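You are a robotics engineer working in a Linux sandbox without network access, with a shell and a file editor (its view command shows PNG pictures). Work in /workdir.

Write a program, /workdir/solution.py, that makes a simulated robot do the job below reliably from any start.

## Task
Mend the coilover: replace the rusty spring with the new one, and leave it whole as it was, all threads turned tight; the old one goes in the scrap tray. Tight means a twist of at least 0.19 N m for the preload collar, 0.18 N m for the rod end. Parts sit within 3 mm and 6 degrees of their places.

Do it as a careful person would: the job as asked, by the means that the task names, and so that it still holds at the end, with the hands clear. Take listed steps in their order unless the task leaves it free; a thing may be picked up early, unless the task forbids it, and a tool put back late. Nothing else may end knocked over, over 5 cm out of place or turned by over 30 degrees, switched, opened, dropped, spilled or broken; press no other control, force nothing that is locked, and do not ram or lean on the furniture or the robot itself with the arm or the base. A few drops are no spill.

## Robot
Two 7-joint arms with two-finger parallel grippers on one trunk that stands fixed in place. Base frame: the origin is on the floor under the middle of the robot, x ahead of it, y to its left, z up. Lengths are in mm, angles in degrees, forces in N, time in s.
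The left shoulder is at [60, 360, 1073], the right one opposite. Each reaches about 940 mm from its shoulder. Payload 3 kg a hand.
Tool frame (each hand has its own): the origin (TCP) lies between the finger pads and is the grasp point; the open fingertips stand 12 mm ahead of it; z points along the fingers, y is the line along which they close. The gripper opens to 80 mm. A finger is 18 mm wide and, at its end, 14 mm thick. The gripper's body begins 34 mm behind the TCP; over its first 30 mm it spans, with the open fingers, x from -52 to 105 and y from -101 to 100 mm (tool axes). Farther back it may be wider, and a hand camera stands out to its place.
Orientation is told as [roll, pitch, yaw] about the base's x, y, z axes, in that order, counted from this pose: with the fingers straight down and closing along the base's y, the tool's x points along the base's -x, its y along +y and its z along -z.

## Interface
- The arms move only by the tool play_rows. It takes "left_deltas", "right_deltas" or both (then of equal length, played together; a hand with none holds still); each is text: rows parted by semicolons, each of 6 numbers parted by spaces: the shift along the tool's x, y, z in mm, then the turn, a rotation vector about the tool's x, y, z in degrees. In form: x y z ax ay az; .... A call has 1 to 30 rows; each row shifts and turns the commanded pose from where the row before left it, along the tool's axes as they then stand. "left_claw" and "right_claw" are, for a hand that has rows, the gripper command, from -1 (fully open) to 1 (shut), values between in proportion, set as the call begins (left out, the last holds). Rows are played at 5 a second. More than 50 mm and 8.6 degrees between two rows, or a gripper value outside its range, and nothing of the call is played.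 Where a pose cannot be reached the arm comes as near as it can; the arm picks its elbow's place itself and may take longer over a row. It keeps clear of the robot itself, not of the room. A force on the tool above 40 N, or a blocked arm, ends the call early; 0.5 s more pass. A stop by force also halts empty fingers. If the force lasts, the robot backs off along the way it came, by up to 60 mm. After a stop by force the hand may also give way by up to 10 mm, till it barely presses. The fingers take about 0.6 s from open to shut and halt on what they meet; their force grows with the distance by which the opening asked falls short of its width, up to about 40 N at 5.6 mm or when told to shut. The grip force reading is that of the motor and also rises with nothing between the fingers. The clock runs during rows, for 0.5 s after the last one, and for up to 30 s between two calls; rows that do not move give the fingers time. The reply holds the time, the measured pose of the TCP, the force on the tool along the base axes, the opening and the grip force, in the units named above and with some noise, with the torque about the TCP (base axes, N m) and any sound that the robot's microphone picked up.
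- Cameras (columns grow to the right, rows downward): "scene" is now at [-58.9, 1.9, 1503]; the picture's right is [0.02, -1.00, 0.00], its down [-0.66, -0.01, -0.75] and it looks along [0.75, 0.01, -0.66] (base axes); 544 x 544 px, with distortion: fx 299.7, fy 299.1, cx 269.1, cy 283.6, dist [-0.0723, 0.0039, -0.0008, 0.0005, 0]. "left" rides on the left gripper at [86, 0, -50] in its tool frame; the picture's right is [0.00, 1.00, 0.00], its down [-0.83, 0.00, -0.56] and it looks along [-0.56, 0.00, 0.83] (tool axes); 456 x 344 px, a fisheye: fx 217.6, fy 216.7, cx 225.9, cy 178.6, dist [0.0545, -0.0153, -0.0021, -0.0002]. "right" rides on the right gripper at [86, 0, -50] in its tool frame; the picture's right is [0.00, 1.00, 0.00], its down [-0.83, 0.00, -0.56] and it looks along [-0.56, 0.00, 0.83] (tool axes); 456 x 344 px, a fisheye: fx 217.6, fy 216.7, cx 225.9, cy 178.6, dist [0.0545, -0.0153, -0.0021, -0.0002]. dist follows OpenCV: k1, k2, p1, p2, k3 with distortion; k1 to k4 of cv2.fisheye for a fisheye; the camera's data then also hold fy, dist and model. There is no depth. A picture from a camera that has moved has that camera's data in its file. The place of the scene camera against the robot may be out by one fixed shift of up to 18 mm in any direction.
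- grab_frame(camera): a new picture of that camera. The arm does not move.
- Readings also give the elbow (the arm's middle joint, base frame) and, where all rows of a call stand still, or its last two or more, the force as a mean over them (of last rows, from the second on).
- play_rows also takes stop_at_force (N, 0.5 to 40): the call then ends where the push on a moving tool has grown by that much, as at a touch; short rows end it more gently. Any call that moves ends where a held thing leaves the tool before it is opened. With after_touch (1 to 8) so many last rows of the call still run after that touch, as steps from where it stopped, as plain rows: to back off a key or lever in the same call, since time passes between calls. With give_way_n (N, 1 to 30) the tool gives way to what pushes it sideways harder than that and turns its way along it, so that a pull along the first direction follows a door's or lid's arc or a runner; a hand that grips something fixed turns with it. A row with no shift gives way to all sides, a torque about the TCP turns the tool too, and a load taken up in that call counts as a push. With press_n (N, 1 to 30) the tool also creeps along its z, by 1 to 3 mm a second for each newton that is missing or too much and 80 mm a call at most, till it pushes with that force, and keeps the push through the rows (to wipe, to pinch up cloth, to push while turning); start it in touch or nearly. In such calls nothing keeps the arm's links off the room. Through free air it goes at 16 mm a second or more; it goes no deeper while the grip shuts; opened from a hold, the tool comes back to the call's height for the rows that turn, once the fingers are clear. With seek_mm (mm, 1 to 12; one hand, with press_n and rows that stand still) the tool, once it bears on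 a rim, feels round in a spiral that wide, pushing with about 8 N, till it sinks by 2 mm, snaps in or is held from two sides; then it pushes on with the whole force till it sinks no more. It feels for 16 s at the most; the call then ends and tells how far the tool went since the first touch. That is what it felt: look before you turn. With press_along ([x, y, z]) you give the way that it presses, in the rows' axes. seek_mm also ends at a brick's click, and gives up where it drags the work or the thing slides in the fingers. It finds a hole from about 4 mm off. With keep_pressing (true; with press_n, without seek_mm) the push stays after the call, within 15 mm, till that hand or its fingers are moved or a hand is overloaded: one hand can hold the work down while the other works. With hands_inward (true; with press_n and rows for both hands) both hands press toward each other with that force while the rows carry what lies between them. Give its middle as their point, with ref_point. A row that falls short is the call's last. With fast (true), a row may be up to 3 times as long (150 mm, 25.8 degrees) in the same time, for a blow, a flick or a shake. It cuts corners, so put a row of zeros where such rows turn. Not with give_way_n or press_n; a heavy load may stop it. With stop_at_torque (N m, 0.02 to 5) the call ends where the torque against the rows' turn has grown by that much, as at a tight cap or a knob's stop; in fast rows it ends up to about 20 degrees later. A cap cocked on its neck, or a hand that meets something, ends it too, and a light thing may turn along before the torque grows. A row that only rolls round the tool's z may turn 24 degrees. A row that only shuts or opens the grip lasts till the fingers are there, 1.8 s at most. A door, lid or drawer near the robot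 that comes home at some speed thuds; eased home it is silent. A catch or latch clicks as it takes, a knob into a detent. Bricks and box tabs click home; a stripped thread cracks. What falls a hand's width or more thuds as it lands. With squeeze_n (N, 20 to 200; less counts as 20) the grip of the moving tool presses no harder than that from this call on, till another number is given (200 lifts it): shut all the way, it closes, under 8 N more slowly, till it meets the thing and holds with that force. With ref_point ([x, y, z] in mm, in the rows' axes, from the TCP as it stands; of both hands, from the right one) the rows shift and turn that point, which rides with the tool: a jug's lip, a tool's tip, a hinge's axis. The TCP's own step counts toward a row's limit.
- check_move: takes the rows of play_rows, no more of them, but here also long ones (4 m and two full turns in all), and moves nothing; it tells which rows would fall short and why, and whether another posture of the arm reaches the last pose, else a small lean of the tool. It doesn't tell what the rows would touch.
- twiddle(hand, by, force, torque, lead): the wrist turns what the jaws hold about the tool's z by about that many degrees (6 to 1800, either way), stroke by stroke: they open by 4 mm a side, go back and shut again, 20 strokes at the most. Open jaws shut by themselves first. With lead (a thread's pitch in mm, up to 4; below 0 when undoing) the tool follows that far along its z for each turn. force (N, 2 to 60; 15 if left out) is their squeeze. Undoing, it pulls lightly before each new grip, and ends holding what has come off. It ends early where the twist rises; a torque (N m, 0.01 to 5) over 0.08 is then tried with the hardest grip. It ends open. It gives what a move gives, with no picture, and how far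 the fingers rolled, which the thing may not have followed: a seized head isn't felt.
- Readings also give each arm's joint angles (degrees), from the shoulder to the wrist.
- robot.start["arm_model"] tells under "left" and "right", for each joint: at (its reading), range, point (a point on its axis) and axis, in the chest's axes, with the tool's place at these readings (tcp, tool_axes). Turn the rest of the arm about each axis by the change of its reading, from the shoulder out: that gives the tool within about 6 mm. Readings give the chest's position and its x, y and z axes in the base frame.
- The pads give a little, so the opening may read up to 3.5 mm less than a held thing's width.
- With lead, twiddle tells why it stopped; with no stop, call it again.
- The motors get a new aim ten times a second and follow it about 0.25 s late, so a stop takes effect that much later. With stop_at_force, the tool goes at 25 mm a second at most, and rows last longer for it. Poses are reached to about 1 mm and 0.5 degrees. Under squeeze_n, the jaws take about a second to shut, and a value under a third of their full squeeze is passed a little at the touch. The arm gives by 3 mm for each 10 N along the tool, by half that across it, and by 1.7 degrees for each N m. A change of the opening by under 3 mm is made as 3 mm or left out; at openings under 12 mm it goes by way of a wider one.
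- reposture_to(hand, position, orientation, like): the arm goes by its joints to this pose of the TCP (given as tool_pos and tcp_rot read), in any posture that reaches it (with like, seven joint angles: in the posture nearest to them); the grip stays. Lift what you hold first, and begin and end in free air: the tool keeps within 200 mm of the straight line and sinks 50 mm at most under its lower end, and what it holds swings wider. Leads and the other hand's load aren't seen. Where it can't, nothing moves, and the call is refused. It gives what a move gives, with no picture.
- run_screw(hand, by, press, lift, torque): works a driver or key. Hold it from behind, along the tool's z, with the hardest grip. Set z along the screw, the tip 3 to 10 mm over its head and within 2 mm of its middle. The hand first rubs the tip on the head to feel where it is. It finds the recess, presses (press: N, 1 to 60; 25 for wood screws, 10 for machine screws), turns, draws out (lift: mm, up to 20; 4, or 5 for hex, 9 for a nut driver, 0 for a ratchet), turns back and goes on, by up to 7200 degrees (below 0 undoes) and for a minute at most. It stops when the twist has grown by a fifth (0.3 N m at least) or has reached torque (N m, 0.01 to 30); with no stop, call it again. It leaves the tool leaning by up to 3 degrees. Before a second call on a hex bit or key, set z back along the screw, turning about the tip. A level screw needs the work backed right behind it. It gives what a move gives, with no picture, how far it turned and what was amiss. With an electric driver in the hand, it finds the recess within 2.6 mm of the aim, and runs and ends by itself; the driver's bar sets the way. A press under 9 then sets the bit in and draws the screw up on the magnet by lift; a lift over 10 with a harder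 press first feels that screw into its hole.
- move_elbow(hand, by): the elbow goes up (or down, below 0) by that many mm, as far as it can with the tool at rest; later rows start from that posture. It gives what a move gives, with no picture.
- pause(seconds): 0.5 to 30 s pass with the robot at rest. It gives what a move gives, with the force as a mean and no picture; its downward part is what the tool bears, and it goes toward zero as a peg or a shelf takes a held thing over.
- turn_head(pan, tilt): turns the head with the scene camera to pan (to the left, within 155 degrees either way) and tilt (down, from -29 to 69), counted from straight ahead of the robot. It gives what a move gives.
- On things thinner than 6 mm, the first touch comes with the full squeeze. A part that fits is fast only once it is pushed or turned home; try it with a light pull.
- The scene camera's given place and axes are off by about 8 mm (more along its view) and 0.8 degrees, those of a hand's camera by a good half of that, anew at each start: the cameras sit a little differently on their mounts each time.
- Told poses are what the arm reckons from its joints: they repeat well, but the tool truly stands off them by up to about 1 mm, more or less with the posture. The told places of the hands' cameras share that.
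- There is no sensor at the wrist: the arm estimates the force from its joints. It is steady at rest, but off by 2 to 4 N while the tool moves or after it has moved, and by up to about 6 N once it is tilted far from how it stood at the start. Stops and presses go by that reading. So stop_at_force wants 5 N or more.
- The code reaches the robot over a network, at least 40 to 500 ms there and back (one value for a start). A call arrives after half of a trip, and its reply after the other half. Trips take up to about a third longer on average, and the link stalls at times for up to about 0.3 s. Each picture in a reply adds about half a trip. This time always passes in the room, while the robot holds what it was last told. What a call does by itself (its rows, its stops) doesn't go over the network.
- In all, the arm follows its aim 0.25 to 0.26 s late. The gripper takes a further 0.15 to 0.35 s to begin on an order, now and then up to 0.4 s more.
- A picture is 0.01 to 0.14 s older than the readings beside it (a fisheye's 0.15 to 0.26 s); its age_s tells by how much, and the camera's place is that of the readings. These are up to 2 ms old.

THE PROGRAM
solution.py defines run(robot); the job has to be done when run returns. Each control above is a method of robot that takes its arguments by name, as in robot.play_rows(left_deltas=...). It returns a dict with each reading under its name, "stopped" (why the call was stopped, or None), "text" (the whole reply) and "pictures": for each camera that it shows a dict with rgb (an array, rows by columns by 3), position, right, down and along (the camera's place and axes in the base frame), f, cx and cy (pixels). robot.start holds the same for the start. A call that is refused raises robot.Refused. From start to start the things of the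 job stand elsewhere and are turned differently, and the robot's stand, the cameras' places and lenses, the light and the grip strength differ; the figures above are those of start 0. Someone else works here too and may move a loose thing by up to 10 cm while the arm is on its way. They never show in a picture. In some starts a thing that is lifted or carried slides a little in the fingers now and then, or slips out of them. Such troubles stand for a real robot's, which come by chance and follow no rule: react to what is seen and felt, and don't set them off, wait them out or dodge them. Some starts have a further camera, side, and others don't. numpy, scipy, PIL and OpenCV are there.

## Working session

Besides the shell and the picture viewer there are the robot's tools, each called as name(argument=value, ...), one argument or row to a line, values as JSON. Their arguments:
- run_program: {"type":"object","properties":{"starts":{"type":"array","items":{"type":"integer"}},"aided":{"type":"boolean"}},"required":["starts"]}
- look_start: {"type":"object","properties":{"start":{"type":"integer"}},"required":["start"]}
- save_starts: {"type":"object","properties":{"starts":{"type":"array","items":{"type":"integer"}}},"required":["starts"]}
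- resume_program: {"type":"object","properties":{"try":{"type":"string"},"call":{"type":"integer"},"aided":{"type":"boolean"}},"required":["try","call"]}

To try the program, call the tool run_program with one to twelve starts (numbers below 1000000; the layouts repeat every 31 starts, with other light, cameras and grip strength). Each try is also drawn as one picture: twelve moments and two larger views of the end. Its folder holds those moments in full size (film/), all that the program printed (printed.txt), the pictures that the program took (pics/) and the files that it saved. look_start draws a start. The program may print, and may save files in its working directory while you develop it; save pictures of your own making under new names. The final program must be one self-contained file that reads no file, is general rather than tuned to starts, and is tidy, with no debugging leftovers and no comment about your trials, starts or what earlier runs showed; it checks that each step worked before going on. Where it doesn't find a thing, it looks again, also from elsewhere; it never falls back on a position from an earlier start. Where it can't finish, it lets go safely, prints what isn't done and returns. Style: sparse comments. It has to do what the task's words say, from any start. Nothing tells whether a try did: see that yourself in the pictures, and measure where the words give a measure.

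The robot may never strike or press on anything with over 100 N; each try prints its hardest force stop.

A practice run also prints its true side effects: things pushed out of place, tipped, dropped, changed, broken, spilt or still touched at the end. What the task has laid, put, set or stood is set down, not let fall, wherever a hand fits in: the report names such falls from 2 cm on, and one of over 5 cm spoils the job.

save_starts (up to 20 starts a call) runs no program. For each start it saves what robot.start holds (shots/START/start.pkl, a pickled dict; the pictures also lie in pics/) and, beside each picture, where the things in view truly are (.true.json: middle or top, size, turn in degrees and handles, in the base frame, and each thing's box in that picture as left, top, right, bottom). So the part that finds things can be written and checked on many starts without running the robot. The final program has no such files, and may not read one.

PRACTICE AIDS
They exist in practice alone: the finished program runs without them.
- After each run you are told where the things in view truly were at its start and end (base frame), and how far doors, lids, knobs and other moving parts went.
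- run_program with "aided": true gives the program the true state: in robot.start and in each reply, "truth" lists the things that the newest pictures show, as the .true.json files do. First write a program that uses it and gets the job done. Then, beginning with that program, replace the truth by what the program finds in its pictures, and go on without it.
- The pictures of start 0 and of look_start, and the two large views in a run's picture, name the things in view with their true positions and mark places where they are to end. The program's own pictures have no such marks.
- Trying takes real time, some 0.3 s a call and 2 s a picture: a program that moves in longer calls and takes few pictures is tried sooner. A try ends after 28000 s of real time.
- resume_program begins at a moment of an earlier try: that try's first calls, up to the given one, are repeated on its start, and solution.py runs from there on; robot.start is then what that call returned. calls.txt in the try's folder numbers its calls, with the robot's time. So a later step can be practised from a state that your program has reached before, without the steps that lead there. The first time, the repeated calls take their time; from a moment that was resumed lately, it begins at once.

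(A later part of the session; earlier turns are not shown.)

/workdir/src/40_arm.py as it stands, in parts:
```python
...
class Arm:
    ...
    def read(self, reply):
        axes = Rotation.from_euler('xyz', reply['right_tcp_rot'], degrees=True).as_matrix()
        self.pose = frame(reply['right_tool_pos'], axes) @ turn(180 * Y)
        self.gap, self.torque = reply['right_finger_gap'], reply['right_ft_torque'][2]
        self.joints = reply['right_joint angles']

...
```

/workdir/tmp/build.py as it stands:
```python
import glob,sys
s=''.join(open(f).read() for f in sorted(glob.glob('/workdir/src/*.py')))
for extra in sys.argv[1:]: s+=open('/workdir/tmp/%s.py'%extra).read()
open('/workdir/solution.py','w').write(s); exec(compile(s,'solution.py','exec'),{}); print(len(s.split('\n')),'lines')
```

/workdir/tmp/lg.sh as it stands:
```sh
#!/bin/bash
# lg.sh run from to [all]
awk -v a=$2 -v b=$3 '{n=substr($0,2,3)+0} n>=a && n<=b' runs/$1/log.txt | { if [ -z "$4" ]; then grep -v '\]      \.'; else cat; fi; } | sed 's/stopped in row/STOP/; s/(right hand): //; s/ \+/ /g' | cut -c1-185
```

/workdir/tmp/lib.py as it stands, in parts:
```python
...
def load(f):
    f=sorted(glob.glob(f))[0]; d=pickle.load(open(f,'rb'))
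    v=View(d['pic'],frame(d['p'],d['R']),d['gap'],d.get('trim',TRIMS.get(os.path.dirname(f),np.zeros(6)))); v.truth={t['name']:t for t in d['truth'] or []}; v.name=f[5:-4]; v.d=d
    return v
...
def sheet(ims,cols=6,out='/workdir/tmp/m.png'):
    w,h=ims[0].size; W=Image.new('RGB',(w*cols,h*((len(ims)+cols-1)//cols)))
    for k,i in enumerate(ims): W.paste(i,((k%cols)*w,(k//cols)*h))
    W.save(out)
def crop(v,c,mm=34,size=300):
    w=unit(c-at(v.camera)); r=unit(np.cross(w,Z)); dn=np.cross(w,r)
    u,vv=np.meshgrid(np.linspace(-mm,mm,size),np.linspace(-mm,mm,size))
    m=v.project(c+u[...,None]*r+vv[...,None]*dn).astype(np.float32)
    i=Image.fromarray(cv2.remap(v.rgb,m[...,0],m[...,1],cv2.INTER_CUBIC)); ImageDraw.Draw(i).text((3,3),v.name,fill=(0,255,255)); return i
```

```bash
cd /workdir; bash tmp/lg.sh 036_start1 10 20 all | grep -v "look " | cut -c1-130;  bash tmp/lg.sh 036_start1 21 144 | grep -v "look \|free_spot" | sed 's/rod end//' | cut -c1-135
```

```text
[ 10 372] match rod end q 0.42 [778.9 -36.5 746.5] yaw 50 tilt 96 ERR [ 0.9 0.5 -0.5] (yaw -138 tilt 96)
[ 10 372] on_bench rod end q 0.49 [779.4 -35.9 747.1] yaw 42 tilt 96 ERR [1.4 1.1 0.1] (yaw -138 tilt 96)
[ 10 372] free_spot [630. -50. 739.9]
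[ 10 372] free_spot [630. -50. 739.9]
[ 12 380] . [818.0, -40.5, 931.7] [17.3, -10.0, -61.6] F [-0.6, 0.3, 0.1] Tz 0.11 gap 0.0 q [ 13 53 18 66 -30 47 99] stops so far:
[ 13 382] . [817.4, -40.5, 795.4] [17.3, -9.7, -61.6] F [-0.8, 1.1, -0.1] Tz 0.08 gap 0.0 q [ 14 66 15 62 -34 38 102] stops so far
[ 14 386] . [819.3, -40.0, 757.4] [17.5, -9.8, -61.3] F [1.3, 0.3, 1.2] Tz 0.06 gap 0.0 q [ 15 71 14 57 -34 36 102] stops so far: 
[ 15 387] . [819.1, -39.9, 759.5] [17.6, -9.8, -61.3] F [0.0, 1.2, 0.3] Tz 0.01 gap 0.0 q [ 15 71 14 58 -33 36 102] stops so far: 
[ 16 392] . [738.7, -40.4, 759.0] [17.6, -9.8, -61.3] F [0.1, -0.2, 0.2] Tz 0.0 gap 0.0 q [ 24 55 1 87 -25 21 106] stops so far: 1
[ 17 394] . [746.5, -40.2, 799.3] [17.6, -9.8, -61.3] F [-0.5, 0.5, -1.6] Tz 0.03 gap 0.0 q [ 26 51 0 88 -20 24 102] stops so far:
[ 19 399] . [625.1, -53.2, 999.9] [-0.3, -8.2, 28.4] F [0.4, 0.4, -0.2] Tz -0.05 gap 79.9 q [ 3 18 27 110 -12 46 8] stops so far: 
[ 23 403] on_bench  q 0.51 [715.3 -51.6 747. ] yaw 47 tilt 96 ERR [ 1.3 -0.6 -0. ] (yaw -135 tilt 96)
[ 27 413] match  q 0.50 [715.4 -51.4 747. ] yaw 45 tilt 96 ERR [ 1.4 -0.4 -0. ] (yaw -135 tilt 96)
[ 27 413] on_bench  q 0.50 [715.4 -51.4 747.1] yaw 45 tilt 96 ERR [ 1.4 -0.4 0.1] (yaw -135 tilt 96)
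[ 29 418] close_on  grasp [ 0. 7. 30.3] lean 0 twist -113
[ 30 418] match  q 0.37 [715.4 -51.3 747.1] yaw 44 tilt 96 ERR [ 1.4 -0.3 0.1] (yaw -135 tilt 96)
[ 30 418] on_bench  q 0.37 [715.4 -51.4 747.1] yaw 44 tilt 96 ERR [ 1.4 -0.4 0.1] (yaw -135 tilt 96)
[ 33 424] match  q 0.28 [716.3 -51.8 747.1] yaw 45 tilt 96 ERR [ 2.3 -0.8 0.1] (yaw -135 tilt 96)
[ 33 424] on_bench  q 0.29 [716.4 -51.9 747.1] yaw 45 tilt 96 ERR [ 2.4 -0.9 0.1] (yaw -135 tilt 96)
[ 38 432] gauge q 0.31 [30.6 0.2 3.8] turn [-0. -1.8 0. ] [716.8 -51.4 747.2] yaw 45 tilt 94 ERR [ 1.8 -1.4 -0.8] (yaw -135 tilt 95)
[ 44 448] gauge q 0.28 [30.2 0.3 2.6] turn [-0. 3.5 0. ] [629.7 -50.1 772.1] yaw -61 tilt 98 ERR [-2.3 -1.1 0.1] (yaw 119 tilt 95)
[ 44 448] has_slid False hold [30.6 -0. 3.8] [629.8 -49.7 771.6] yaw -61 tilt 96 ERR [-2.2 -0.7 -0.4] (yaw 119 tilt 95)
[ 45 451] lower -0.4
[ 46 451] gauge q 0.30 [31.9 0.3 4.3] turn [ 0. -0.5 -0. ] [631.2 -49.9 747. ] yaw -62 tilt 94 ERR [-0.8 -0.9 -1. ] (yaw 118 tilt 95)
[ 46 451] has_slid False hold [30.6 -0. 3.8] [630. -50.2 746.8] yaw -62 tilt 96 ERR [-2. -1.2 -1.2] (yaw 118 tilt 95)
[ 50 462] close_on  grasp [ 0. 9.6 29.9] lean 34 twist -43
[ 57 472] gauge q 0.61 [-22.9 -0. 21.1] turn [-0. -0.9 -0. ] [630.3 -50.5 748.2] yaw -61 tilt 97 ERR [-1.7 -0.5 0.2] (yaw 119 tilt 95)
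[ 61 480] >>> the  slipped out of the fingers
[ 69 492] on_bench  q 0.48 [644.5 -78.8 747. ] yaw -24 tilt 96 ERR [ 0.5 0.2 -0. ] (yaw 158 tilt 96)
[ 73 501] match  q 0.43 [644.8 -78.4 747. ] yaw -26 tilt 96 ERR [ 0.8 0.6 -0. ] (yaw 158 tilt 96)
[ 73 501] on_bench  q 0.44 [644.3 -78.3 747.1] yaw -23 tilt 96 ERR [0.3 0.7 0.1] (yaw 158 tilt 96)
[ 75 507] close_on  grasp [ 0. 9.6 29.9] lean 34 twist -1
[ 82 519] >>> the fingers did not get their grip on the 
[ 90 530] on_bench  q 0.46 [ 665.7 -125.7 747.3] yaw -36 tilt 96 ERR [1.7 0.3 0.3] (yaw 144 tilt 96)
[ 93 538] match  q 0.46 [ 665.3 -125.4 747.3] yaw -37 tilt 96 ERR [1.3 0.6 0.3] (yaw 144 tilt 96)
[ 93 538] on_bench  q 0.47 [ 665.3 -125.3 747.1] yaw -37 tilt 96 ERR [1.3 0.7 0.1] (yaw 144 tilt 96)
[ 95 543] close_on  grasp [ 0. 9.6 29.9] lean 34 twist -10
[102 554] gauge q 0.55 [-22.9 -0.2 20.8] turn [ 0. -1.1 -0. ] [ 665.1 -125.6 748.3] yaw -36 tilt 97 ERR [0.1 0.4 1.3] (yaw 144 tilt 96)
[107 565] gauge q 0.39 [-22.5 -0.2 21.7] turn [ 0. 2.2 -0. ] [630.5 -48.5 786.8] yaw 15 tilt 1 ERR [-0.5 0.5 1.8] (yaw -165 tilt 2)
[107 565] has_slid False hold [-22.4 -0. 22.6] [630.6 -49.8 786.4] yaw 15 tilt 0 ERR [-0.4 -0.8 1.4] (yaw -165 tilt 2)
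[108 568] lower 1.6
[109 568] gauge q 0.31 [-23. -0.2 21.1] turn [-0. 1.5 0. ] [629.9 -49.4 763.1] yaw 15 tilt 0 ERR [-0.1 1.6 1.1] (yaw -165 tilt 1)
[109 568] has_slid True hold [-23.3 -0.2 25.8] [630.5 -51.5 760.5] yaw 15 tilt 5 ERR [ 0.5 -0.5 -1.5] (yaw -165 tilt 1)
[113 574] gauge q 0.38 [-23.1 -0.3 26.2] turn [-0. 0.3 0. ] [629.9 -50. 786.5] yaw 0 tilt 0 ERR [-0.1 -1. -1.5] (yaw -180 tilt 4)
[113 574] has_slid False hold [-23.3 -0.2 25.8] [629.8 -49.7 786.5] yaw 0 tilt 0 ERR [-0.2 -0.7 -1.5] (yaw -180 tilt 4)
[114 578] lower -0.7
[115 578] gauge q 0.39 [-23. -0.3 26.3] turn [ 0. 0.3 -0. ] [630. -49.5 760.6] yaw 0 tilt 0 ERR [ 0. -0.5 -1.4] (yaw -180 tilt 4)
[115 578] has_slid False hold [-23.3 -0.2 25.8] [629.9 -49.1 760.6] yaw 0 tilt 0 ERR [-0.1 -0.1 -1.4] (yaw -180 tilt 4)
[120 589] close_on  grasp [ 0. 0. 31.5] lean 0 twist -72
[121 589] match  q 0.29 [631.1 -47.3 761.3] yaw 4 tilt 0 ERR [1.1 0.7 0.3] (yaw 180 tilt 0)
[124 594] match  q 0.39 [631. -48.1 761.3] yaw -2 tilt 0 ERR [ 1. -0.1 0.3] (yaw 180 tilt 0)
[128 599] gauge q 0.53 [ 0.1 -0. 30.9] turn [-0. 0.5 -0. ] [631.1 -48.4 761.7] yaw -2 tilt 1 ERR [1.1 0.6 0.7] (yaw 178 tilt 0)
[132 608] gauge q 0.55 [-0.2 -0.1 30.8] turn [-0. -0.5 -0. ] [ 808. -131.2 979. ] yaw -6 tilt 0 ERR [ 1. -0.2 -0. ] (yaw 173 tilt 1)
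[132 608] has_slid False hold [ 0. 0. 31.3] [ 807.8 -131.1 978.5] yaw -7 tilt 0 ERR [ 0.8 -0.1 -0.5] (yaw 173 tilt 1)
[135 612] lower -0.2
[136 612] gauge q 0.54 [ 0.5 -0.1 30.9] turn [-0. 0.4 -0. ] [ 808.8 -130.2 968.3] yaw -7 tilt 1 ERR [ 0.8 -0.2 0.3] (yaw 173 tilt 0)
[136 612] has_slid False hold [ 0. 0. 31.3] [ 809. -130.1 967.9] yaw -6 tilt 0 ERR [ 1. -0.1 -0.1] (yaw 173 tilt 0)
[142 620] is_caught True
[144 624] END cpu 28
```

```bash
cd /workdir; (bash tmp/lg.sh 036_start1 52 61 all; bash tmp/lg.sh 036_start1 75 83 all; bash tmp/lg.sh 036_start1 97 104 all) | grep  " \. " | sed 's/stops so far[^S]*//' | cut -c1-150; grep "^\[ 60" runs/036_start1/log.txt | cut -c120-330
```

```text
[ 52 466] . [620.9, -55.1, 758.9] [0.1, -33.9, 28.2] F [-0.1, 0.0, 0.5] Tz 0.01 gap 35.6 q [ 32 45 -6 121 -9 -21 11] 
[ 53 468] . [622.0, -54.2, 757.8] [-0.2, -34.4, 28.8] F [-0.2, 0.6, 0.6] Tz -0.02 gap 35.6 q [ 32 46 -6 121 -9 -22 10] 
[ 54 469] . [621.9, -55.0, 755.5] [-0.4, -33.6, 29.0] F [-1.1, 0.1, 2.7] Tz 0.0 gap 35.6 q [ 32 46 -6 121 -10 -21 10] STOP 3 the force on the tool c
[ 55 471] . [621.9, -55.0, 755.5] [-0.5, -33.7, 29.0] F [-0.3, 0.8, 1.6] Tz -0.01 gap 35.6 q [ 32 46 -6 121 -9 -21 10] 
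[ 56 472] . [622.0, -55.0, 755.5] [-0.5, -33.7, 29.0] F [-0.2, 0.7, 1.5] Tz -0.02 gap 24.8 q [ 32 46 -6 121 -9 -21 10] 
[ 58 474] . [622.1, -55.1, 781.0] [-0.5, -33.7, 29.0] F [0.9, -0.8, -2.0] Tz 0.04 gap 24.8 q [ 32 42 -5 123 -10 -19 10] 
[ 60 479] . [626.1, -43.7, 791.5] [-24.7, 41.3, 78.9] F [-0.4, 0.3, 0.0] Tz 0.12 gap 0.0 q [ 62 54 -28 91 -26 58 -29] STOP 16 the held thing left th
[ 61 480] . [626.1, -43.5, 791.5] [-24.9, 41.2, 78.8] F [-0.3, 0.4, -0.2] Tz 0.08 gap 0.0 q [ 62 54 -28 91 -26 58 -29] 
[ 75 507] . [640.9, -86.7, 796.0] [-0.1, -33.8, 67.1] F [-0.1, 0.0, 0.0] Tz -0.13 gap 35.6 q [ 13 38 14 113 70 16 -111] 
[ 76 508] . [640.3, -86.7, 796.0] [0.1, -34.2, 67.0] F [0.5, -0.7, 0.0] Tz -0.1 gap 35.6 q [ 12 38 14 113 71 16 -112] 
[ 77 511] . [639.7, -86.9, 758.6] [-0.1, -33.8, 67.2] F [-0.3, -1.2, 0.7] Tz -0.12 gap 35.6 q [ 11 44 16 110 74 13 -117] 
[ 78 513] . [640.7, -87.0, 757.8] [0.1, -34.2, 67.0] F [-1.2, -0.6, 0.2] Tz -0.2 gap 35.6 q [ 11 44 16 109 74 14 -118] 
[ 79 514] . [641.0, -87.3, 755.6] [0.1, -34.2, 67.0] F [0.0, 0.0, 0.9] Tz -0.16 gap 35.6 q [ 11 44 17 109 74 13 -118] STOP 3 the force on the tool c
[ 80 516] . [641.0, -87.0, 755.6] [0.1, -34.2, 67.0] F [0.0, 0.0, 0.9] Tz -0.17 gap 35.6 q [ 11 44 17 109 74 13 -118] 
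[ 81 517] . [641.0, -87.1, 755.6] [0.1, -34.2, 67.0] F [0.1, 0.0, 0.8] Tz -0.16 gap 0.0 q [ 11 44 17 109 74 13 -118] 
[ 82 519] . [641.0, -87.0, 755.6] [0.1, -34.2, 67.0] F [0.1, 0.1, 0.9] Tz -0.16 gap 36.0 q [ 11 44 17 109 74 13 -118] 
[ 83 520] . [641.0, -87.0, 755.6] [0.1, -34.2, 67.0] F [0.1, 0.1, 0.8] Tz -0.16 gap 38.9 q [ 11 44 17 109 74 13 -118] 
[ 97 548] . [659.4, -132.9, 758.7] [0.0, -34.2, 53.6] F [0.2, 0.4, -0.2] Tz -0.04 gap 36.0 q [ -12 51 38 113 54 -6 -101] 
[ 98 549] . [659.4, -132.9, 758.7] [0.0, -34.2, 53.6] F [0.2, 0.5, -0.2] Tz -0.03 gap 36.0 q [ -12 51 38 113 54 -6 -101] 
[ 99 551] . [659.1, -133.0, 755.4] [0.0, -34.2, 53.5] F [0.4, 0.9, 1.0] Tz -0.01 gap 36.0 q [ -12 51 38 113 54 -6 -101] STOP 3 the force on the tool
[100 552] . [659.3, -133.0, 755.3] [0.0, -34.2, 53.6] F [0.4, 1.0, 0.9] Tz -0.01 gap 36.0 q [ -12 51 38 113 54 -6 -101] 
[101 554] . [659.3, -133.0, 755.3] [0.0, -34.2, 53.6] F [0.5, 0.8, 0.7] Tz -0.01 gap 24.8 q [ -12 51 38 113 54 -6 -101] 
[103 556] . [659.4, -132.8, 780.7] [0.0, -34.2, 53.6] F [-0.4, -0.1, -2.0] Tz -0.14 gap 24.8 q [-11 46 36 115 54 -4 -98] 
 58 -29] stops so far: 1, the hardest at 46 N stopped in row 16 (right hand): the held thing left the tool; the commanded pose is now the measured one
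```

```bash
cd /workdir; python3 tmp/build.py dev; du -sh runs; df -h . | tail -1
```

```text
1477 lines
2.6G	runs
/dev/vda        252G  4.0G   78G   5% /
```

run_program(
  starts=[31,33,35,37,38,40,41,46],
  aided=true,
)

```text
start 31: the program ran to its end; ended at 478 s after 309 calls; force stops 0; side effects: none; picture: runs/037_start31/film.png
truly, at the start (base frame, mm): damper middle [808.0, -130.0, 850.0], turned -90.0 degrees; spring guide middle [808.0, -130.0, 822.0], turned -89.0 degrees; bump stop middle [808.0, -130.0, 893.0], turned -90.0 degrees; spring middle [689.0, -189.0, 793.0], turned 127.0 degrees; top spring seat middle [808.0, -130.0, 929.0], turned -90.0 degrees; preload collar middle [808.0, -130.0, 810.0], turned -90.0 degrees; rod end middle [808.0, -130.0, 960.0], turned -90.0 degrees; rusty spring middle [808.0, -130.0, 872.0], turned -90.0 degrees; scrap top [822.0, 85.0, 744.0], turned -90.0 degrees
truly, at the end (base frame, mm): damper middle [808.0, -130.0, 850.0], turned -93.0 degrees; spring guide middle [808.0, -129.0, 822.0], turned -89.0 degrees; bump stop middle [808.0, -130.0, 894.0], turned -93.0 degrees; spring middle [807.0, -130.0, 872.0], turned 118.0 degrees; top spring seat middle [808.0, -130.0, 929.0], turned -40.0 degrees; preload collar middle [808.0, -130.0, 810.0], turned -93.0 degrees; rod end middle [808.0, -130.0, 960.0], turned 89.0 degrees; rusty spring middle [812.0, 66.0, 797.0], turned -77.0 degrees; scrap top [822.0, 85.0, 744.0], turned -90.0 degrees
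The coilover is mended.

start 33: the program ran to its end; ended at 990 s after 595 calls; force stops 0; side effects: none; picture: runs/037_start33/film.png
truly, at the start (base frame, mm): damper middle [808.0, -130.0, 850.0], turned -90.0 degrees; spring guide middle [808.0, -130.0, 822.0], turned -89.0 degrees; bump stop middle [808.0, -130.0, 893.0], turned -90.0 degrees; spring middle [652.0, -166.0, 793.0], turned -59.0 degrees; top spring seat middle [808.0, -130.0, 929.0], turned -90.0 degrees; preload collar middle [808.0, -130.0, 810.0], turned -90.0 degrees; rod end middle [808.0, -130.0, 960.0], turned -90.0 degrees; rusty spring middle [808.0, -130.0, 872.0], turned -90.0 degrees; scrap top [822.0, 85.0, 744.0], turned -90.0 degrees
truly, at the end (base frame, mm): damper middle [808.0, -130.0, 850.0], turned -90.0 degrees; spring guide middle [808.0, -130.0, 822.0], turned -90.0 degrees; bump stop middle [807.0, -129.0, 894.0], turned -90.0 degrees; spring middle [808.0, -130.0, 872.0], turned -105.0 degrees; top spring seat middle [808.0, -130.0, 929.0], turned -98.0 degrees; preload collar middle [808.0, -130.0, 810.0], turned -90.0 degrees; rod end middle [780.0, 0.0, 762.0], turned 0.0 degrees; rusty spring middle [831.0, 67.0, 797.0], turned -67.0 degrees; scrap top [839.0, 90.0, 744.0], turned -81.0 degrees
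Held up: the spring seat slipped out of the fingers.
Held up: the new spring slipped out of the fingers.
Held up: the spring seat slid in the fingers.
Held up: the rod end slipped out of the fingers.
Held up: no grip on the rod end is within reach.
Held up: the fingers do not get down to the rod end.
Held up: the fingers do not get down to the rod end.
Held up: the rod end is not where it was.
Held up: the fingers did not get their grip on the rod end.
Held up: no grip on the rod end is within reach.
Held up: the fingers did not get their grip on the rod end.
Held up: no grip on the rod end is within reach.
Held up: the rod end is not where it was.
Held up: the rod end has moved.
Held up: no grip on the rod end is within reach.
Not done: refit and tighten the rod end.

start 35: the program ran to its end; ended at 457 s after 303 calls; force stops 0; side effects: none; picture: runs/037_start35/film.png
truly, at the start (base frame, mm): damper middle [808.0, -130.0, 850.0], turned -90.0 degrees; spring guide middle [808.0, -130.0, 822.0], turned -89.0 degrees; bump stop middle [808.0, -130.0, 893.0], turned -90.0 degrees; spring middle [703.0, -33.0, 793.0], turned -5.0 degrees; top spring seat middle [808.0, -130.0, 929.0], turned -90.0 degrees; preload collar middle [808.0, -130.0, 810.0], turned -90.0 degrees; rod end middle [808.0, -130.0, 960.0], turned -90.0 degrees; rusty spring middle [808.0, -130.0, 872.0], turned -90.0 degrees; scrap top [822.0, 85.0, 744.0], turned -90.0 degrees
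truly, at the end (base frame, mm): damper middle [808.0, -130.0, 850.0], turned -93.0 degrees; spring guide middle [808.0, -129.0, 822.0], turned -92.0 degrees; bump stop middle [808.0, -130.0, 894.0], turned -94.0 degrees; spring middle [808.0, -129.0, 872.0], turned -35.0 degrees; top spring seat middle [808.0, -129.0, 929.0], turned -79.0 degrees; preload collar middle [808.0, -130.0, 810.0], turned -93.0 degrees; rod end middle [808.0, -130.0, 960.0], turned 89.0 degrees; rusty spring middle [813.0, 64.0, 797.0], turned -170.0 degrees; scrap top [822.0, 85.0, 744.0], turned -90.0 degrees
The coilover is mended.

start 37: the program ran to its end; ended at 512 s after 307 calls; force stops 0; side effects: none; picture: runs/037_start37/film.png
truly, at the start (base frame, mm): damper middle [808.0, -180.0, 850.0], turned -90.0 degrees; spring guide middle [808.0, -180.0, 822.0], turned -89.0 degrees; bump stop middle [808.0, -180.0, 893.0], turned -90.0 degrees; spring middle [922.0, -318.0, 793.0], turned 36.0 degrees; top spring seat middle [808.0, -180.0, 929.0], turned -90.0 degrees; preload collar middle [808.0, -180.0, 810.0], turned -90.0 degrees; rod end middle [808.0, -180.0, 960.0], turned -90.0 degrees; rusty spring middle [808.0, -180.0, 872.0], turned -90.0 degrees; scrap top [822.0, 35.0, 744.0], turned -90.0 degrees
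truly, at the end (base frame, mm): damper middle [808.0, -181.0, 850.0], turned -93.0 degrees; spring guide middle [809.0, -180.0, 822.0], turned -93.0 degrees; bump stop middle [808.0, -181.0, 894.0], turned -94.0 degrees; spring middle [809.0, -180.0, 872.0], turned 35.0 degrees; top spring seat middle [808.0, -180.0, 929.0], turned -88.0 degrees; preload collar middle [808.0, -181.0, 810.0], turned -93.0 degrees; rod end middle [808.0, -181.0, 960.0], turned 88.0 degrees; rusty spring middle [816.0, 9.0, 797.0], turned -168.0 degrees; scrap top [822.0, 35.0, 744.0], turned -90.0 degrees
The coilover is mended.

start 38: the program ran to its end; ended at 546 s after 314 calls; force stops 0; side effects: none; picture: runs/037_start38/film.png
truly, at the start (base frame, mm): damper middle [808.0, -230.0, 850.0], turned -90.0 degrees; spring guide middle [808.0, -230.0, 822.0], turned -89.0 degrees; bump stop middle [808.0, -230.0, 893.0], turned -90.0 degrees; spring middle [916.0, -349.0, 793.0], turned 55.0 degrees; top spring seat middle [808.0, -230.0, 929.0], turned -90.0 degrees; preload collar middle [808.0, -230.0, 810.0], turned -90.0 degrees; rod end middle [808.0, -230.0, 960.0], turned -90.0 degrees; rusty spring middle [808.0, -230.0, 872.0], turned -90.0 degrees; scrap top [822.0, -15.0, 744.0], turned -90.0 degrees
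truly, at the end (base frame, mm): damper middle [808.0, -230.0, 850.0], turned -93.0 degrees; spring guide middle [808.0, -231.0, 822.0], turned -92.0 degrees; bump stop middle [808.0, -230.0, 894.0], turned -93.0 degrees; spring middle [808.0, -230.0, 872.0], turned 16.0 degrees; top spring seat middle [808.0, -230.0, 929.0], turned -60.0 degrees; preload collar middle [808.0, -230.0, 810.0], turned -93.0 degrees; rod end middle [808.0, -230.0, 960.0], turned 88.0 degrees; rusty spring middle [810.0, -37.0, 797.0], turned -174.0 degrees; scrap top [822.0, -15.0, 744.0], turned -90.0 degrees
Held up: the new spring is not where it was.
The coilover is mended.

start 40: the program ran to its end; ended at 446 s after 303 calls; force stops 0; side effects: none; picture: runs/037_start40/film.png
truly, at the start (base frame, mm): damper middle [808.0, -130.0, 850.0], turned -90.0 degrees; spring guide middle [808.0, -130.0, 822.0], turned -89.0 degrees; bump stop middle [808.0, -130.0, 893.0], turned -90.0 degrees; spring middle [638.0, -201.0, 793.0], turned 82.0 degrees; top spring seat middle [808.0, -130.0, 929.0], turned -90.0 degrees; preload collar middle [808.0, -130.0, 810.0], turned -90.0 degrees; rod end middle [808.0, -130.0, 960.0], turned -90.0 degrees; rusty spring middle [808.0, -130.0, 872.0], turned -90.0 degrees; scrap top [822.0, 85.0, 744.0], turned -90.0 degrees
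truly, at the end (base frame, mm): damper middle [808.0, -130.0, 850.0], turned -93.0 degrees; spring guide middle [808.0, -130.0, 822.0], turned -93.0 degrees; bump stop middle [808.0, -130.0, 894.0], turned -93.0 degrees; spring middle [808.0, -130.0, 872.0], turned 69.0 degrees; top spring seat middle [808.0, -130.0, 929.0], turned -79.0 degrees; preload collar middle [808.0, -130.0, 810.0], turned -93.0 degrees; rod end middle [808.0, -130.0, 960.0], turned 88.0 degrees; rusty spring middle [816.0, 64.0, 797.0], turned -78.0 degrees; scrap top [822.0, 85.0, 744.0], turned -90.0 degrees
The coilover is mended.

start 41: the program ran to its end; ended at 477 s after 332 calls; force stops 0; side effects: none; picture: runs/037_start41/film.png
truly, at the start (base frame, mm): damper middle [808.0, -130.0, 850.0], turned -90.0 degrees; spring guide middle [808.0, -130.0, 822.0], turned -89.0 degrees; bump stop middle [808.0, -130.0, 893.0], turned -90.0 degrees; spring middle [827.0, -310.0, 793.0], turned -68.0 degrees; top spring seat middle [808.0, -130.0, 929.0], turned -90.0 degrees; preload collar middle [808.0, -130.0, 810.0], turned -90.0 degrees; rod end middle [808.0, -130.0, 960.0], turned -90.0 degrees; rusty spring middle [808.0, -130.0, 872.0], turned -90.0 degrees; scrap top [822.0, 85.0, 744.0], turned -90.0 degrees
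truly, at the end (base frame, mm): damper middle [808.0, -130.0, 850.0], turned -93.0 degrees; spring guide middle [808.0, -130.0, 822.0], turned -91.0 degrees; bump stop middle [808.0, -130.0, 894.0], turned -92.0 degrees; spring middle [808.0, -130.0, 872.0], turned -62.0 degrees; top spring seat middle [808.0, -130.0, 929.0], turned -45.0 degrees; preload collar middle [808.0, -130.0, 810.0], turned -93.0 degrees; rod end middle [808.0, -130.0, 960.0], turned 88.0 degrees; rusty spring middle [813.0, 64.0, 797.0], turned -77.0 degrees; scrap top [822.0, 85.0, 744.0], turned -90.0 degrees
Held up: the spring seat slipped out of the fingers.
The coilover is mended.

start 46: the program ran to its end; ended at 589 s after 331 calls; force stops 0; side effects: none; picture: runs/037_start46/film.png
truly, at the start (base frame, mm): damper middle [808.0, -230.0, 850.0], turned -90.0 degrees; spring guide middle [808.0, -230.0, 822.0], turned -89.0 degrees; bump stop middle [808.0, -230.0, 893.0], turned -90.0 degrees; spring middle [962.0, -377.0, 793.0], turned -28.0 degrees; top spring seat middle [808.0, -230.0, 929.0], turned -90.0 degrees; preload collar middle [808.0, -230.0, 810.0], turned -90.0 degrees; rod end middle [808.0, -230.0, 960.0], turned -90.0 degrees; rusty spring middle [808.0, -230.0, 872.0], turned -90.0 degrees; scrap top [822.0, -15.0, 744.0], turned -90.0 degrees
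truly, at the end (base frame, mm): damper middle [808.0, -230.0, 850.0], turned -93.0 degrees; spring guide middle [808.0, -231.0, 822.0], turned -93.0 degrees; bump stop middle [808.0, -230.0, 894.0], turned -92.0 degrees; spring middle [809.0, -230.0, 872.0], turned -49.0 degrees; top spring seat middle [808.0, -230.0, 929.0], turned -75.0 degrees; preload collar middle [808.0, -230.0, 810.0], turned -93.0 degrees; rod end middle [808.0, -230.0, 960.0], turned 86.0 degrees; rusty spring middle [812.0, -36.0, 797.0], turned -178.0 degrees; scrap top [822.0, -15.0, 744.0], turned -90.0 degrees
Held up: the spring seat slipped out of the fingers.
The coilover is mended.
```

```bash
cd /workdir; ls runs/037_start33/state*|tr '\n' ' '; n=$(grep "rod end slipped" runs/037_start33/log.txt | head -1 | cut -c2-4); bash tmp/lg.sh 037_start33 $((n-2)) $n all | cut -c1-150;  bash tmp/lg.sh 037_start33 $((n+1)) $((n+170)) | grep -v "look \|free_spot" | sed 's/rod end//' | cut -c1-110
```

```text
runs/037_start33/state_000.pk runs/037_start33/state_001.pk runs/037_start33/state_026.pk runs/037_start33/state_096.pk runs/037_start33/state_130.pk runs/037_start33/state_158.pk runs/037_start33/state_208.pk runs/037_start33/state_260.pk runs/037_start33/state_591.pk runs/037_start33/state_593.pk [274 401] . [698.9, -36.9, 1001.0] [0.1, 0.2, 15.9] F [-1.0, -0.4, 1.2] Tz 0.04 gap 0.0 q [ 13 35 19 80 -12 67 17] heard: thud STOP 19 the held thing 
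[275 401] . [698.7, -37.0, 1000.8] [0.1, 0.2, 16.0] F [-1.0, -0.5, 1.2] Tz 0.08 gap 0.0 q [ 13 35 19 80 -12 67 17]
[275 401] >>> Held up: the rod end slipped out of the fingers.
[283 409] on_bench  q 0.35 [751.4 7.3 750.2] yaw -161 tilt 78 ERR [ 3.4 5.3 -10.8] (yaw 4 tilt 159)
[287 418] match  q 0.27 [752.4 5.4 750.2] yaw -170 tilt 78 ERR [ 4.4 3.4 -10.8] (yaw 4 tilt 159)
[287 418] on_bench  q 0.33 [755.9 9.6 750.3] yaw 20 tilt 78 ERR [ 7.9 7.6 -10.7] (yaw 4 tilt 159)
[300 454] on_bench  q 0.39 [779.7 1.3 760.2] yaw 73 tilt 0 ERR [-0.3 1.3 -1.8] (yaw 0 tilt 173)
[303 461] match  q 0.30 [782.7 2.9 760.2] yaw 64 tilt 0 ERR [ 2.7 2.9 -1.8] (yaw 0 tilt 173)
[303 461] >>> Held up: no grip on the  is within reach.
[311 473] on_bench  q 0.38 [784.7 6.2 749.4] yaw -163 tilt 78 ERR [ 4.7 6.2 -12.6] (yaw 0 tilt 173)
[315 485] match  q 0.18 [786.7 2.1 749.4] yaw -166 tilt 78 ERR [ 6.7 2.1 -12.6] (yaw 0 tilt 173)
[315 485] on_bench  q 0.30 [ 503.3 -167.2 760.6] yaw 19 tilt 0 ERR [-276.7 -167.2 -1.4] (yaw 0 tilt 173)
[318 491] on_bench  q 0.39 [ 502.5 -261.1 760.7] yaw 89 tilt 0 ERR [-277.5 -261.1 -1.3] (yaw 0 tilt 173)
[322 498] match  q 0.07 [ 507.3 -258.9 760.7] yaw 88 tilt 0 ERR [-272.7 -258.9 -1.3] (yaw 0 tilt 173)
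[322 498] on_bench  q 0.35 [ 765.2 -413. 746.4] yaw -43 tilt 96 ERR [ -14.8 -413. -15.6] (yaw 0 tilt 173)
[325 504] close_on  grasp [ 0. 9.6 29.9] lean 34 twist 9
[331 514] match  q 0.06 [ 759.4 -414.3 746.4] yaw -45 tilt 96 ERR [ -20.6 -414.3 -15.6] (yaw 0 tilt 173)
[331 514] on_bench  q 0.25 [ 781.1 -183.7 746.4] yaw -115 tilt 96 ERR [ 1.1 -183.7 -15.6] (yaw 0 tilt 173)
[331 514] >>> Held up: the fingers do not get down to the .
[339 523] on_bench  q 0.34 [ 504.8 -439.1 749.9] yaw -90 tilt 78 ERR [-275.2 -439.1 -12.1] (yaw 0 tilt 173)
[343 532] match  q 0.10 [ 501.4 -435.6 749.9] yaw -88 tilt 78 ERR [-278.6 -435.6 -12.1] (yaw 0 tilt 173)
[343 532] on_bench  q 0.31 [ 772.7 -427.5 746.4] yaw 44 tilt 96 ERR [ -7.3 -427.5 -15.6] (yaw 0 tilt 173)
[346 537] on_bench  q 0.27 [ 503.8 -319.7 760.3] yaw 90 tilt 0 ERR [-276.2 -319.7 -1.7] (yaw 0 tilt 173)
[349 544] on_bench  q 0.27 [ 504.5 -315. 749.5] yaw 90 tilt 78 ERR [-275.5 -315. -12.5] (yaw 0 tilt 173)
[352 552] on_bench  q 0.27 [ 501.8 -367.1 760.8] yaw 98 tilt 0 ERR [-278.2 -367.1 -1.2] (yaw 0 tilt 173)
[355 558] on_bench  q 0.28 [ 792.7 -808.7 750.9] yaw 167 tilt 78 ERR [ 12.7 -808.7 -11.1] (yaw 0 tilt 173)
[358 565] on_bench  q 0.33 [ 505.2 -386.3 750.2] yaw 92 tilt 78 ERR [-274.8 -386.3 -11.8] (yaw 0 tilt 173)
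[362 574] match  q 0.11 [ 500.2 -387.1 750.2] yaw 86 tilt 78 ERR [-279.8 -387.1 -11.8] (yaw 0 tilt 173)
[362 574] on_bench  q 0.38 [ 773.4 -415.1 746.4] yaw 162 tilt 96 ERR [ -6.6 -415.1 -15.6] (yaw 0 tilt 173)
[365 583] close_on  grasp [ 0. 9.6 29.9] lean 34 twist -147
[371 593] match  q 0.17 [ 772.9 -413.9 746.4] yaw 174 tilt 96 ERR [ -7.1 -413.9 -15.6] (yaw 0 tilt 173)
[371 593] on_bench  q 0.26 [ 766.7 -184.2 746.4] yaw 114 tilt 96 ERR [ -13.3 -184.2 -15.6] (yaw 0 tilt 173)
[371 593] >>> Held up: the fingers do not get down to the .
[379 603] on_bench  q 0.36 [ 501.2 -366.4 746.6] yaw -159 tilt 96 ERR [-278.8 -366.4 -15.4] (yaw 0 tilt 173)
[383 611] match  q 0.08 [ 495.2 -365.4 746.6] yaw -158 tilt 96 ERR [-284.8 -365.4 -15.4] (yaw 0 tilt 173)
[383 611] on_bench  q 0.50 [ 735.7 -124.5 750.3] yaw -121 tilt 78 ERR [ -44.3 -124.5 -11.7] (yaw 0 tilt 173)
[396 636] on_bench  q 0.35 [ 505.7 -286.6 750.4] yaw -92 tilt 78 ERR [-274.3 -286.6 -11.6] (yaw 0 tilt 173)
[400 644] match  q 0.12 [ 500.5 -284.1 750.4] yaw -83 tilt 78 ERR [-279.5 -284.1 -11.6] (yaw 0 tilt 173)
[400 644] on_bench  q 0.59 [707. 78. 750.3] yaw 68 tilt 78 ERR [-73. 78. -11.7] (yaw 0 tilt 173)
[413 668] on_bench  q 0.33 [ 505.2 -173. 750.3] yaw -92 tilt 78 ERR [-274.8 -173. -11.7] (yaw 0 tilt 173)
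[417 676] match  q 0.11 [ 502.5 -176.5 750.3] yaw -88 tilt 78 ERR [-277.5 -176.5 -11.7] (yaw 0 tilt 173)
[417 676] on_bench  q 0.38 [ 785. -399.7 746.4] yaw 76 tilt 96 ERR [ 5. -399.7 -15.6] (yaw 0 tilt 173)
[420 684] close_on  grasp [ 0. 7. 30.3] lean 0 twist -53
[421 684] match  q 0.14 [ 786.8 -403. 746.4] yaw 72 tilt 96 ERR [ 6.8 -403. -15.6] (yaw 0 tilt 173)
[421 684] on_bench  q 0.24 [ 889.4 -802.9 750.3] yaw -29 tilt 78 ERR [ 109.4 -802.9 -11.7] (yaw 0 tilt 173)
[421 684] >>> Held up: the  is not where it was.
[429 693] on_bench  q 0.40 [ 664.2 -810. 750.7] yaw -3 tilt 78 ERR [-115.8 -810. -11.3] (yaw 0 tilt 173)
[433 702] match  q 0.18 [ 663.7 -812.9 750.7] yaw 4 tilt 78 ERR [-116.3 -812.9 -11.3] (yaw 0 tilt 173)
[433 702] on_bench  q 0.16 [ 975.6 -720.8 750.3] yaw -178 tilt 78 ERR [ 195.6 -720.8 -11.7] (yaw 0 tilt 173)
[436 708] on_bench  q 0.34 [ 500.1 -337.4 745.6] yaw -159 tilt 96 ERR [-279.9 -337.4 -16.4] (yaw 0 tilt 173)
[440 715] match  q 0.09 [ 493.6 -336.4 745.6] yaw -158 tilt 96 ERR [-286.4 -336.4 -16.4] (yaw 0 tilt 173)
[440 715] on_bench  q 0.60 [763. -65.3 750.3] yaw -132 tilt 78 ERR [-17. -65.3 -11.7] (yaw 0 tilt 173)
```

```bash
cd /workdir; bash tmp/lg.sh 037_start33 288 294 all | grep " \. " | cut -c1-140; cat > tmp/t5.py <<'E'
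exec(open('/workdir/tmp/lib.py').read())
import re
L={int(m.group(1)):m.group(2) for m in re.finditer(r'\[ *(\d+) +\d+\] +look (\S+)',open('runs/037_start33/log.txt').read())}
ims=[]
for c,p in ((283,[748,2,761]),(287,[748,2,761]),(303,[780,0,761]),(383,[735.7,-124.5,750]),(400,[707,78,750]),(318,[502,-261,760])):
    v=load('runs/037_start33/%s.pkl'%L[c]); ims.append(crop(v,np.array(p,float),55,230))
sheet(ims,6)
E
python3 tmp/t5.py; grep -B8 "slid in the" runs/037_start33/log.txt | grep -v " \. \|look" | cut -c1-170
```

```text
[289 433] . [700.2, 12.0, 882.2] [0.2, 47.9, -179.9] F [-0.9, -3.1, 0.8] Tz 0.18 gap 0.0 q [ 29 39 1 98 -91 22 -68]
[290 435] . [700.7, 11.9, 796.7] [0.2, 47.9, -179.9] F [-0.5, -3.8, 0.4] Tz 0.3 gap 0.0 q [ 31 49 -1 92 -101 22 -57]
[291 438] . [699.8, 11.9, 754.5] [0.2, 47.9, -179.9] F [-0.6, -1.9, 2.4] Tz 0.25 gap 0.0 q [ 31 55 -1 88 -105 22 -52] STOP 13 the force on t
[292 439] . [700.1, 11.7, 756.6] [0.2, 47.9, -179.9] F [-1.6, -2.0, 0.6] Tz 0.23 gap 0.0 q [ 31 54 -1 88 -104 22 -52]
[293 443] . [750.5, 11.8, 756.5] [0.2, 47.8, -180.0] F [-2.5, -1.9, 0.7] Tz 0.1 gap 0.0 q [ 28 61 0 77 -96 20 -64]
[294 444] . [746.2, 12.1, 796.3] [0.2, 47.9, -179.9] F [-0.4, -2.4, 0.3] Tz 0.19 gap 0.0 q [ 27 55 0 82 -94 20 -67]
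[227   334]    gauge q 0.57 [ 0.7  1.6 26. ] turn [ 0.  -0.3  0. ] [ 807.8 -129.7  967.4] yaw 15 tilt 0 ERR [-2.2  1.3  0.4] (yaw -95 tilt 1)
[227   334]    has_slid False hold [ 1.   1.3 26.2] [ 807.7 -130.   967.2] yaw 15 tilt 0 ERR [-2.3  1.   0.2] (yaw -95 tilt 1)
[229   338]    lower 3.4
[230   338]    gauge q 0.26 [ 1.   1.3 25.6] turn [-0.   0.7 -0. ] [ 806.9 -128.8  933. ] yaw 15 tilt 0 ERR [-2.1  1.2  3. ] (yaw -96 tilt 0)
[230   338]    has_slid True hold [ 1.6  1.2 28.5] [ 806.5 -129.   930.1] yaw 15 tilt 1 ERR [-2.5  1.   0.1] (yaw -96 tilt 0)
[230   338] >>> Held up: the spring seat slid in the fingers.
```

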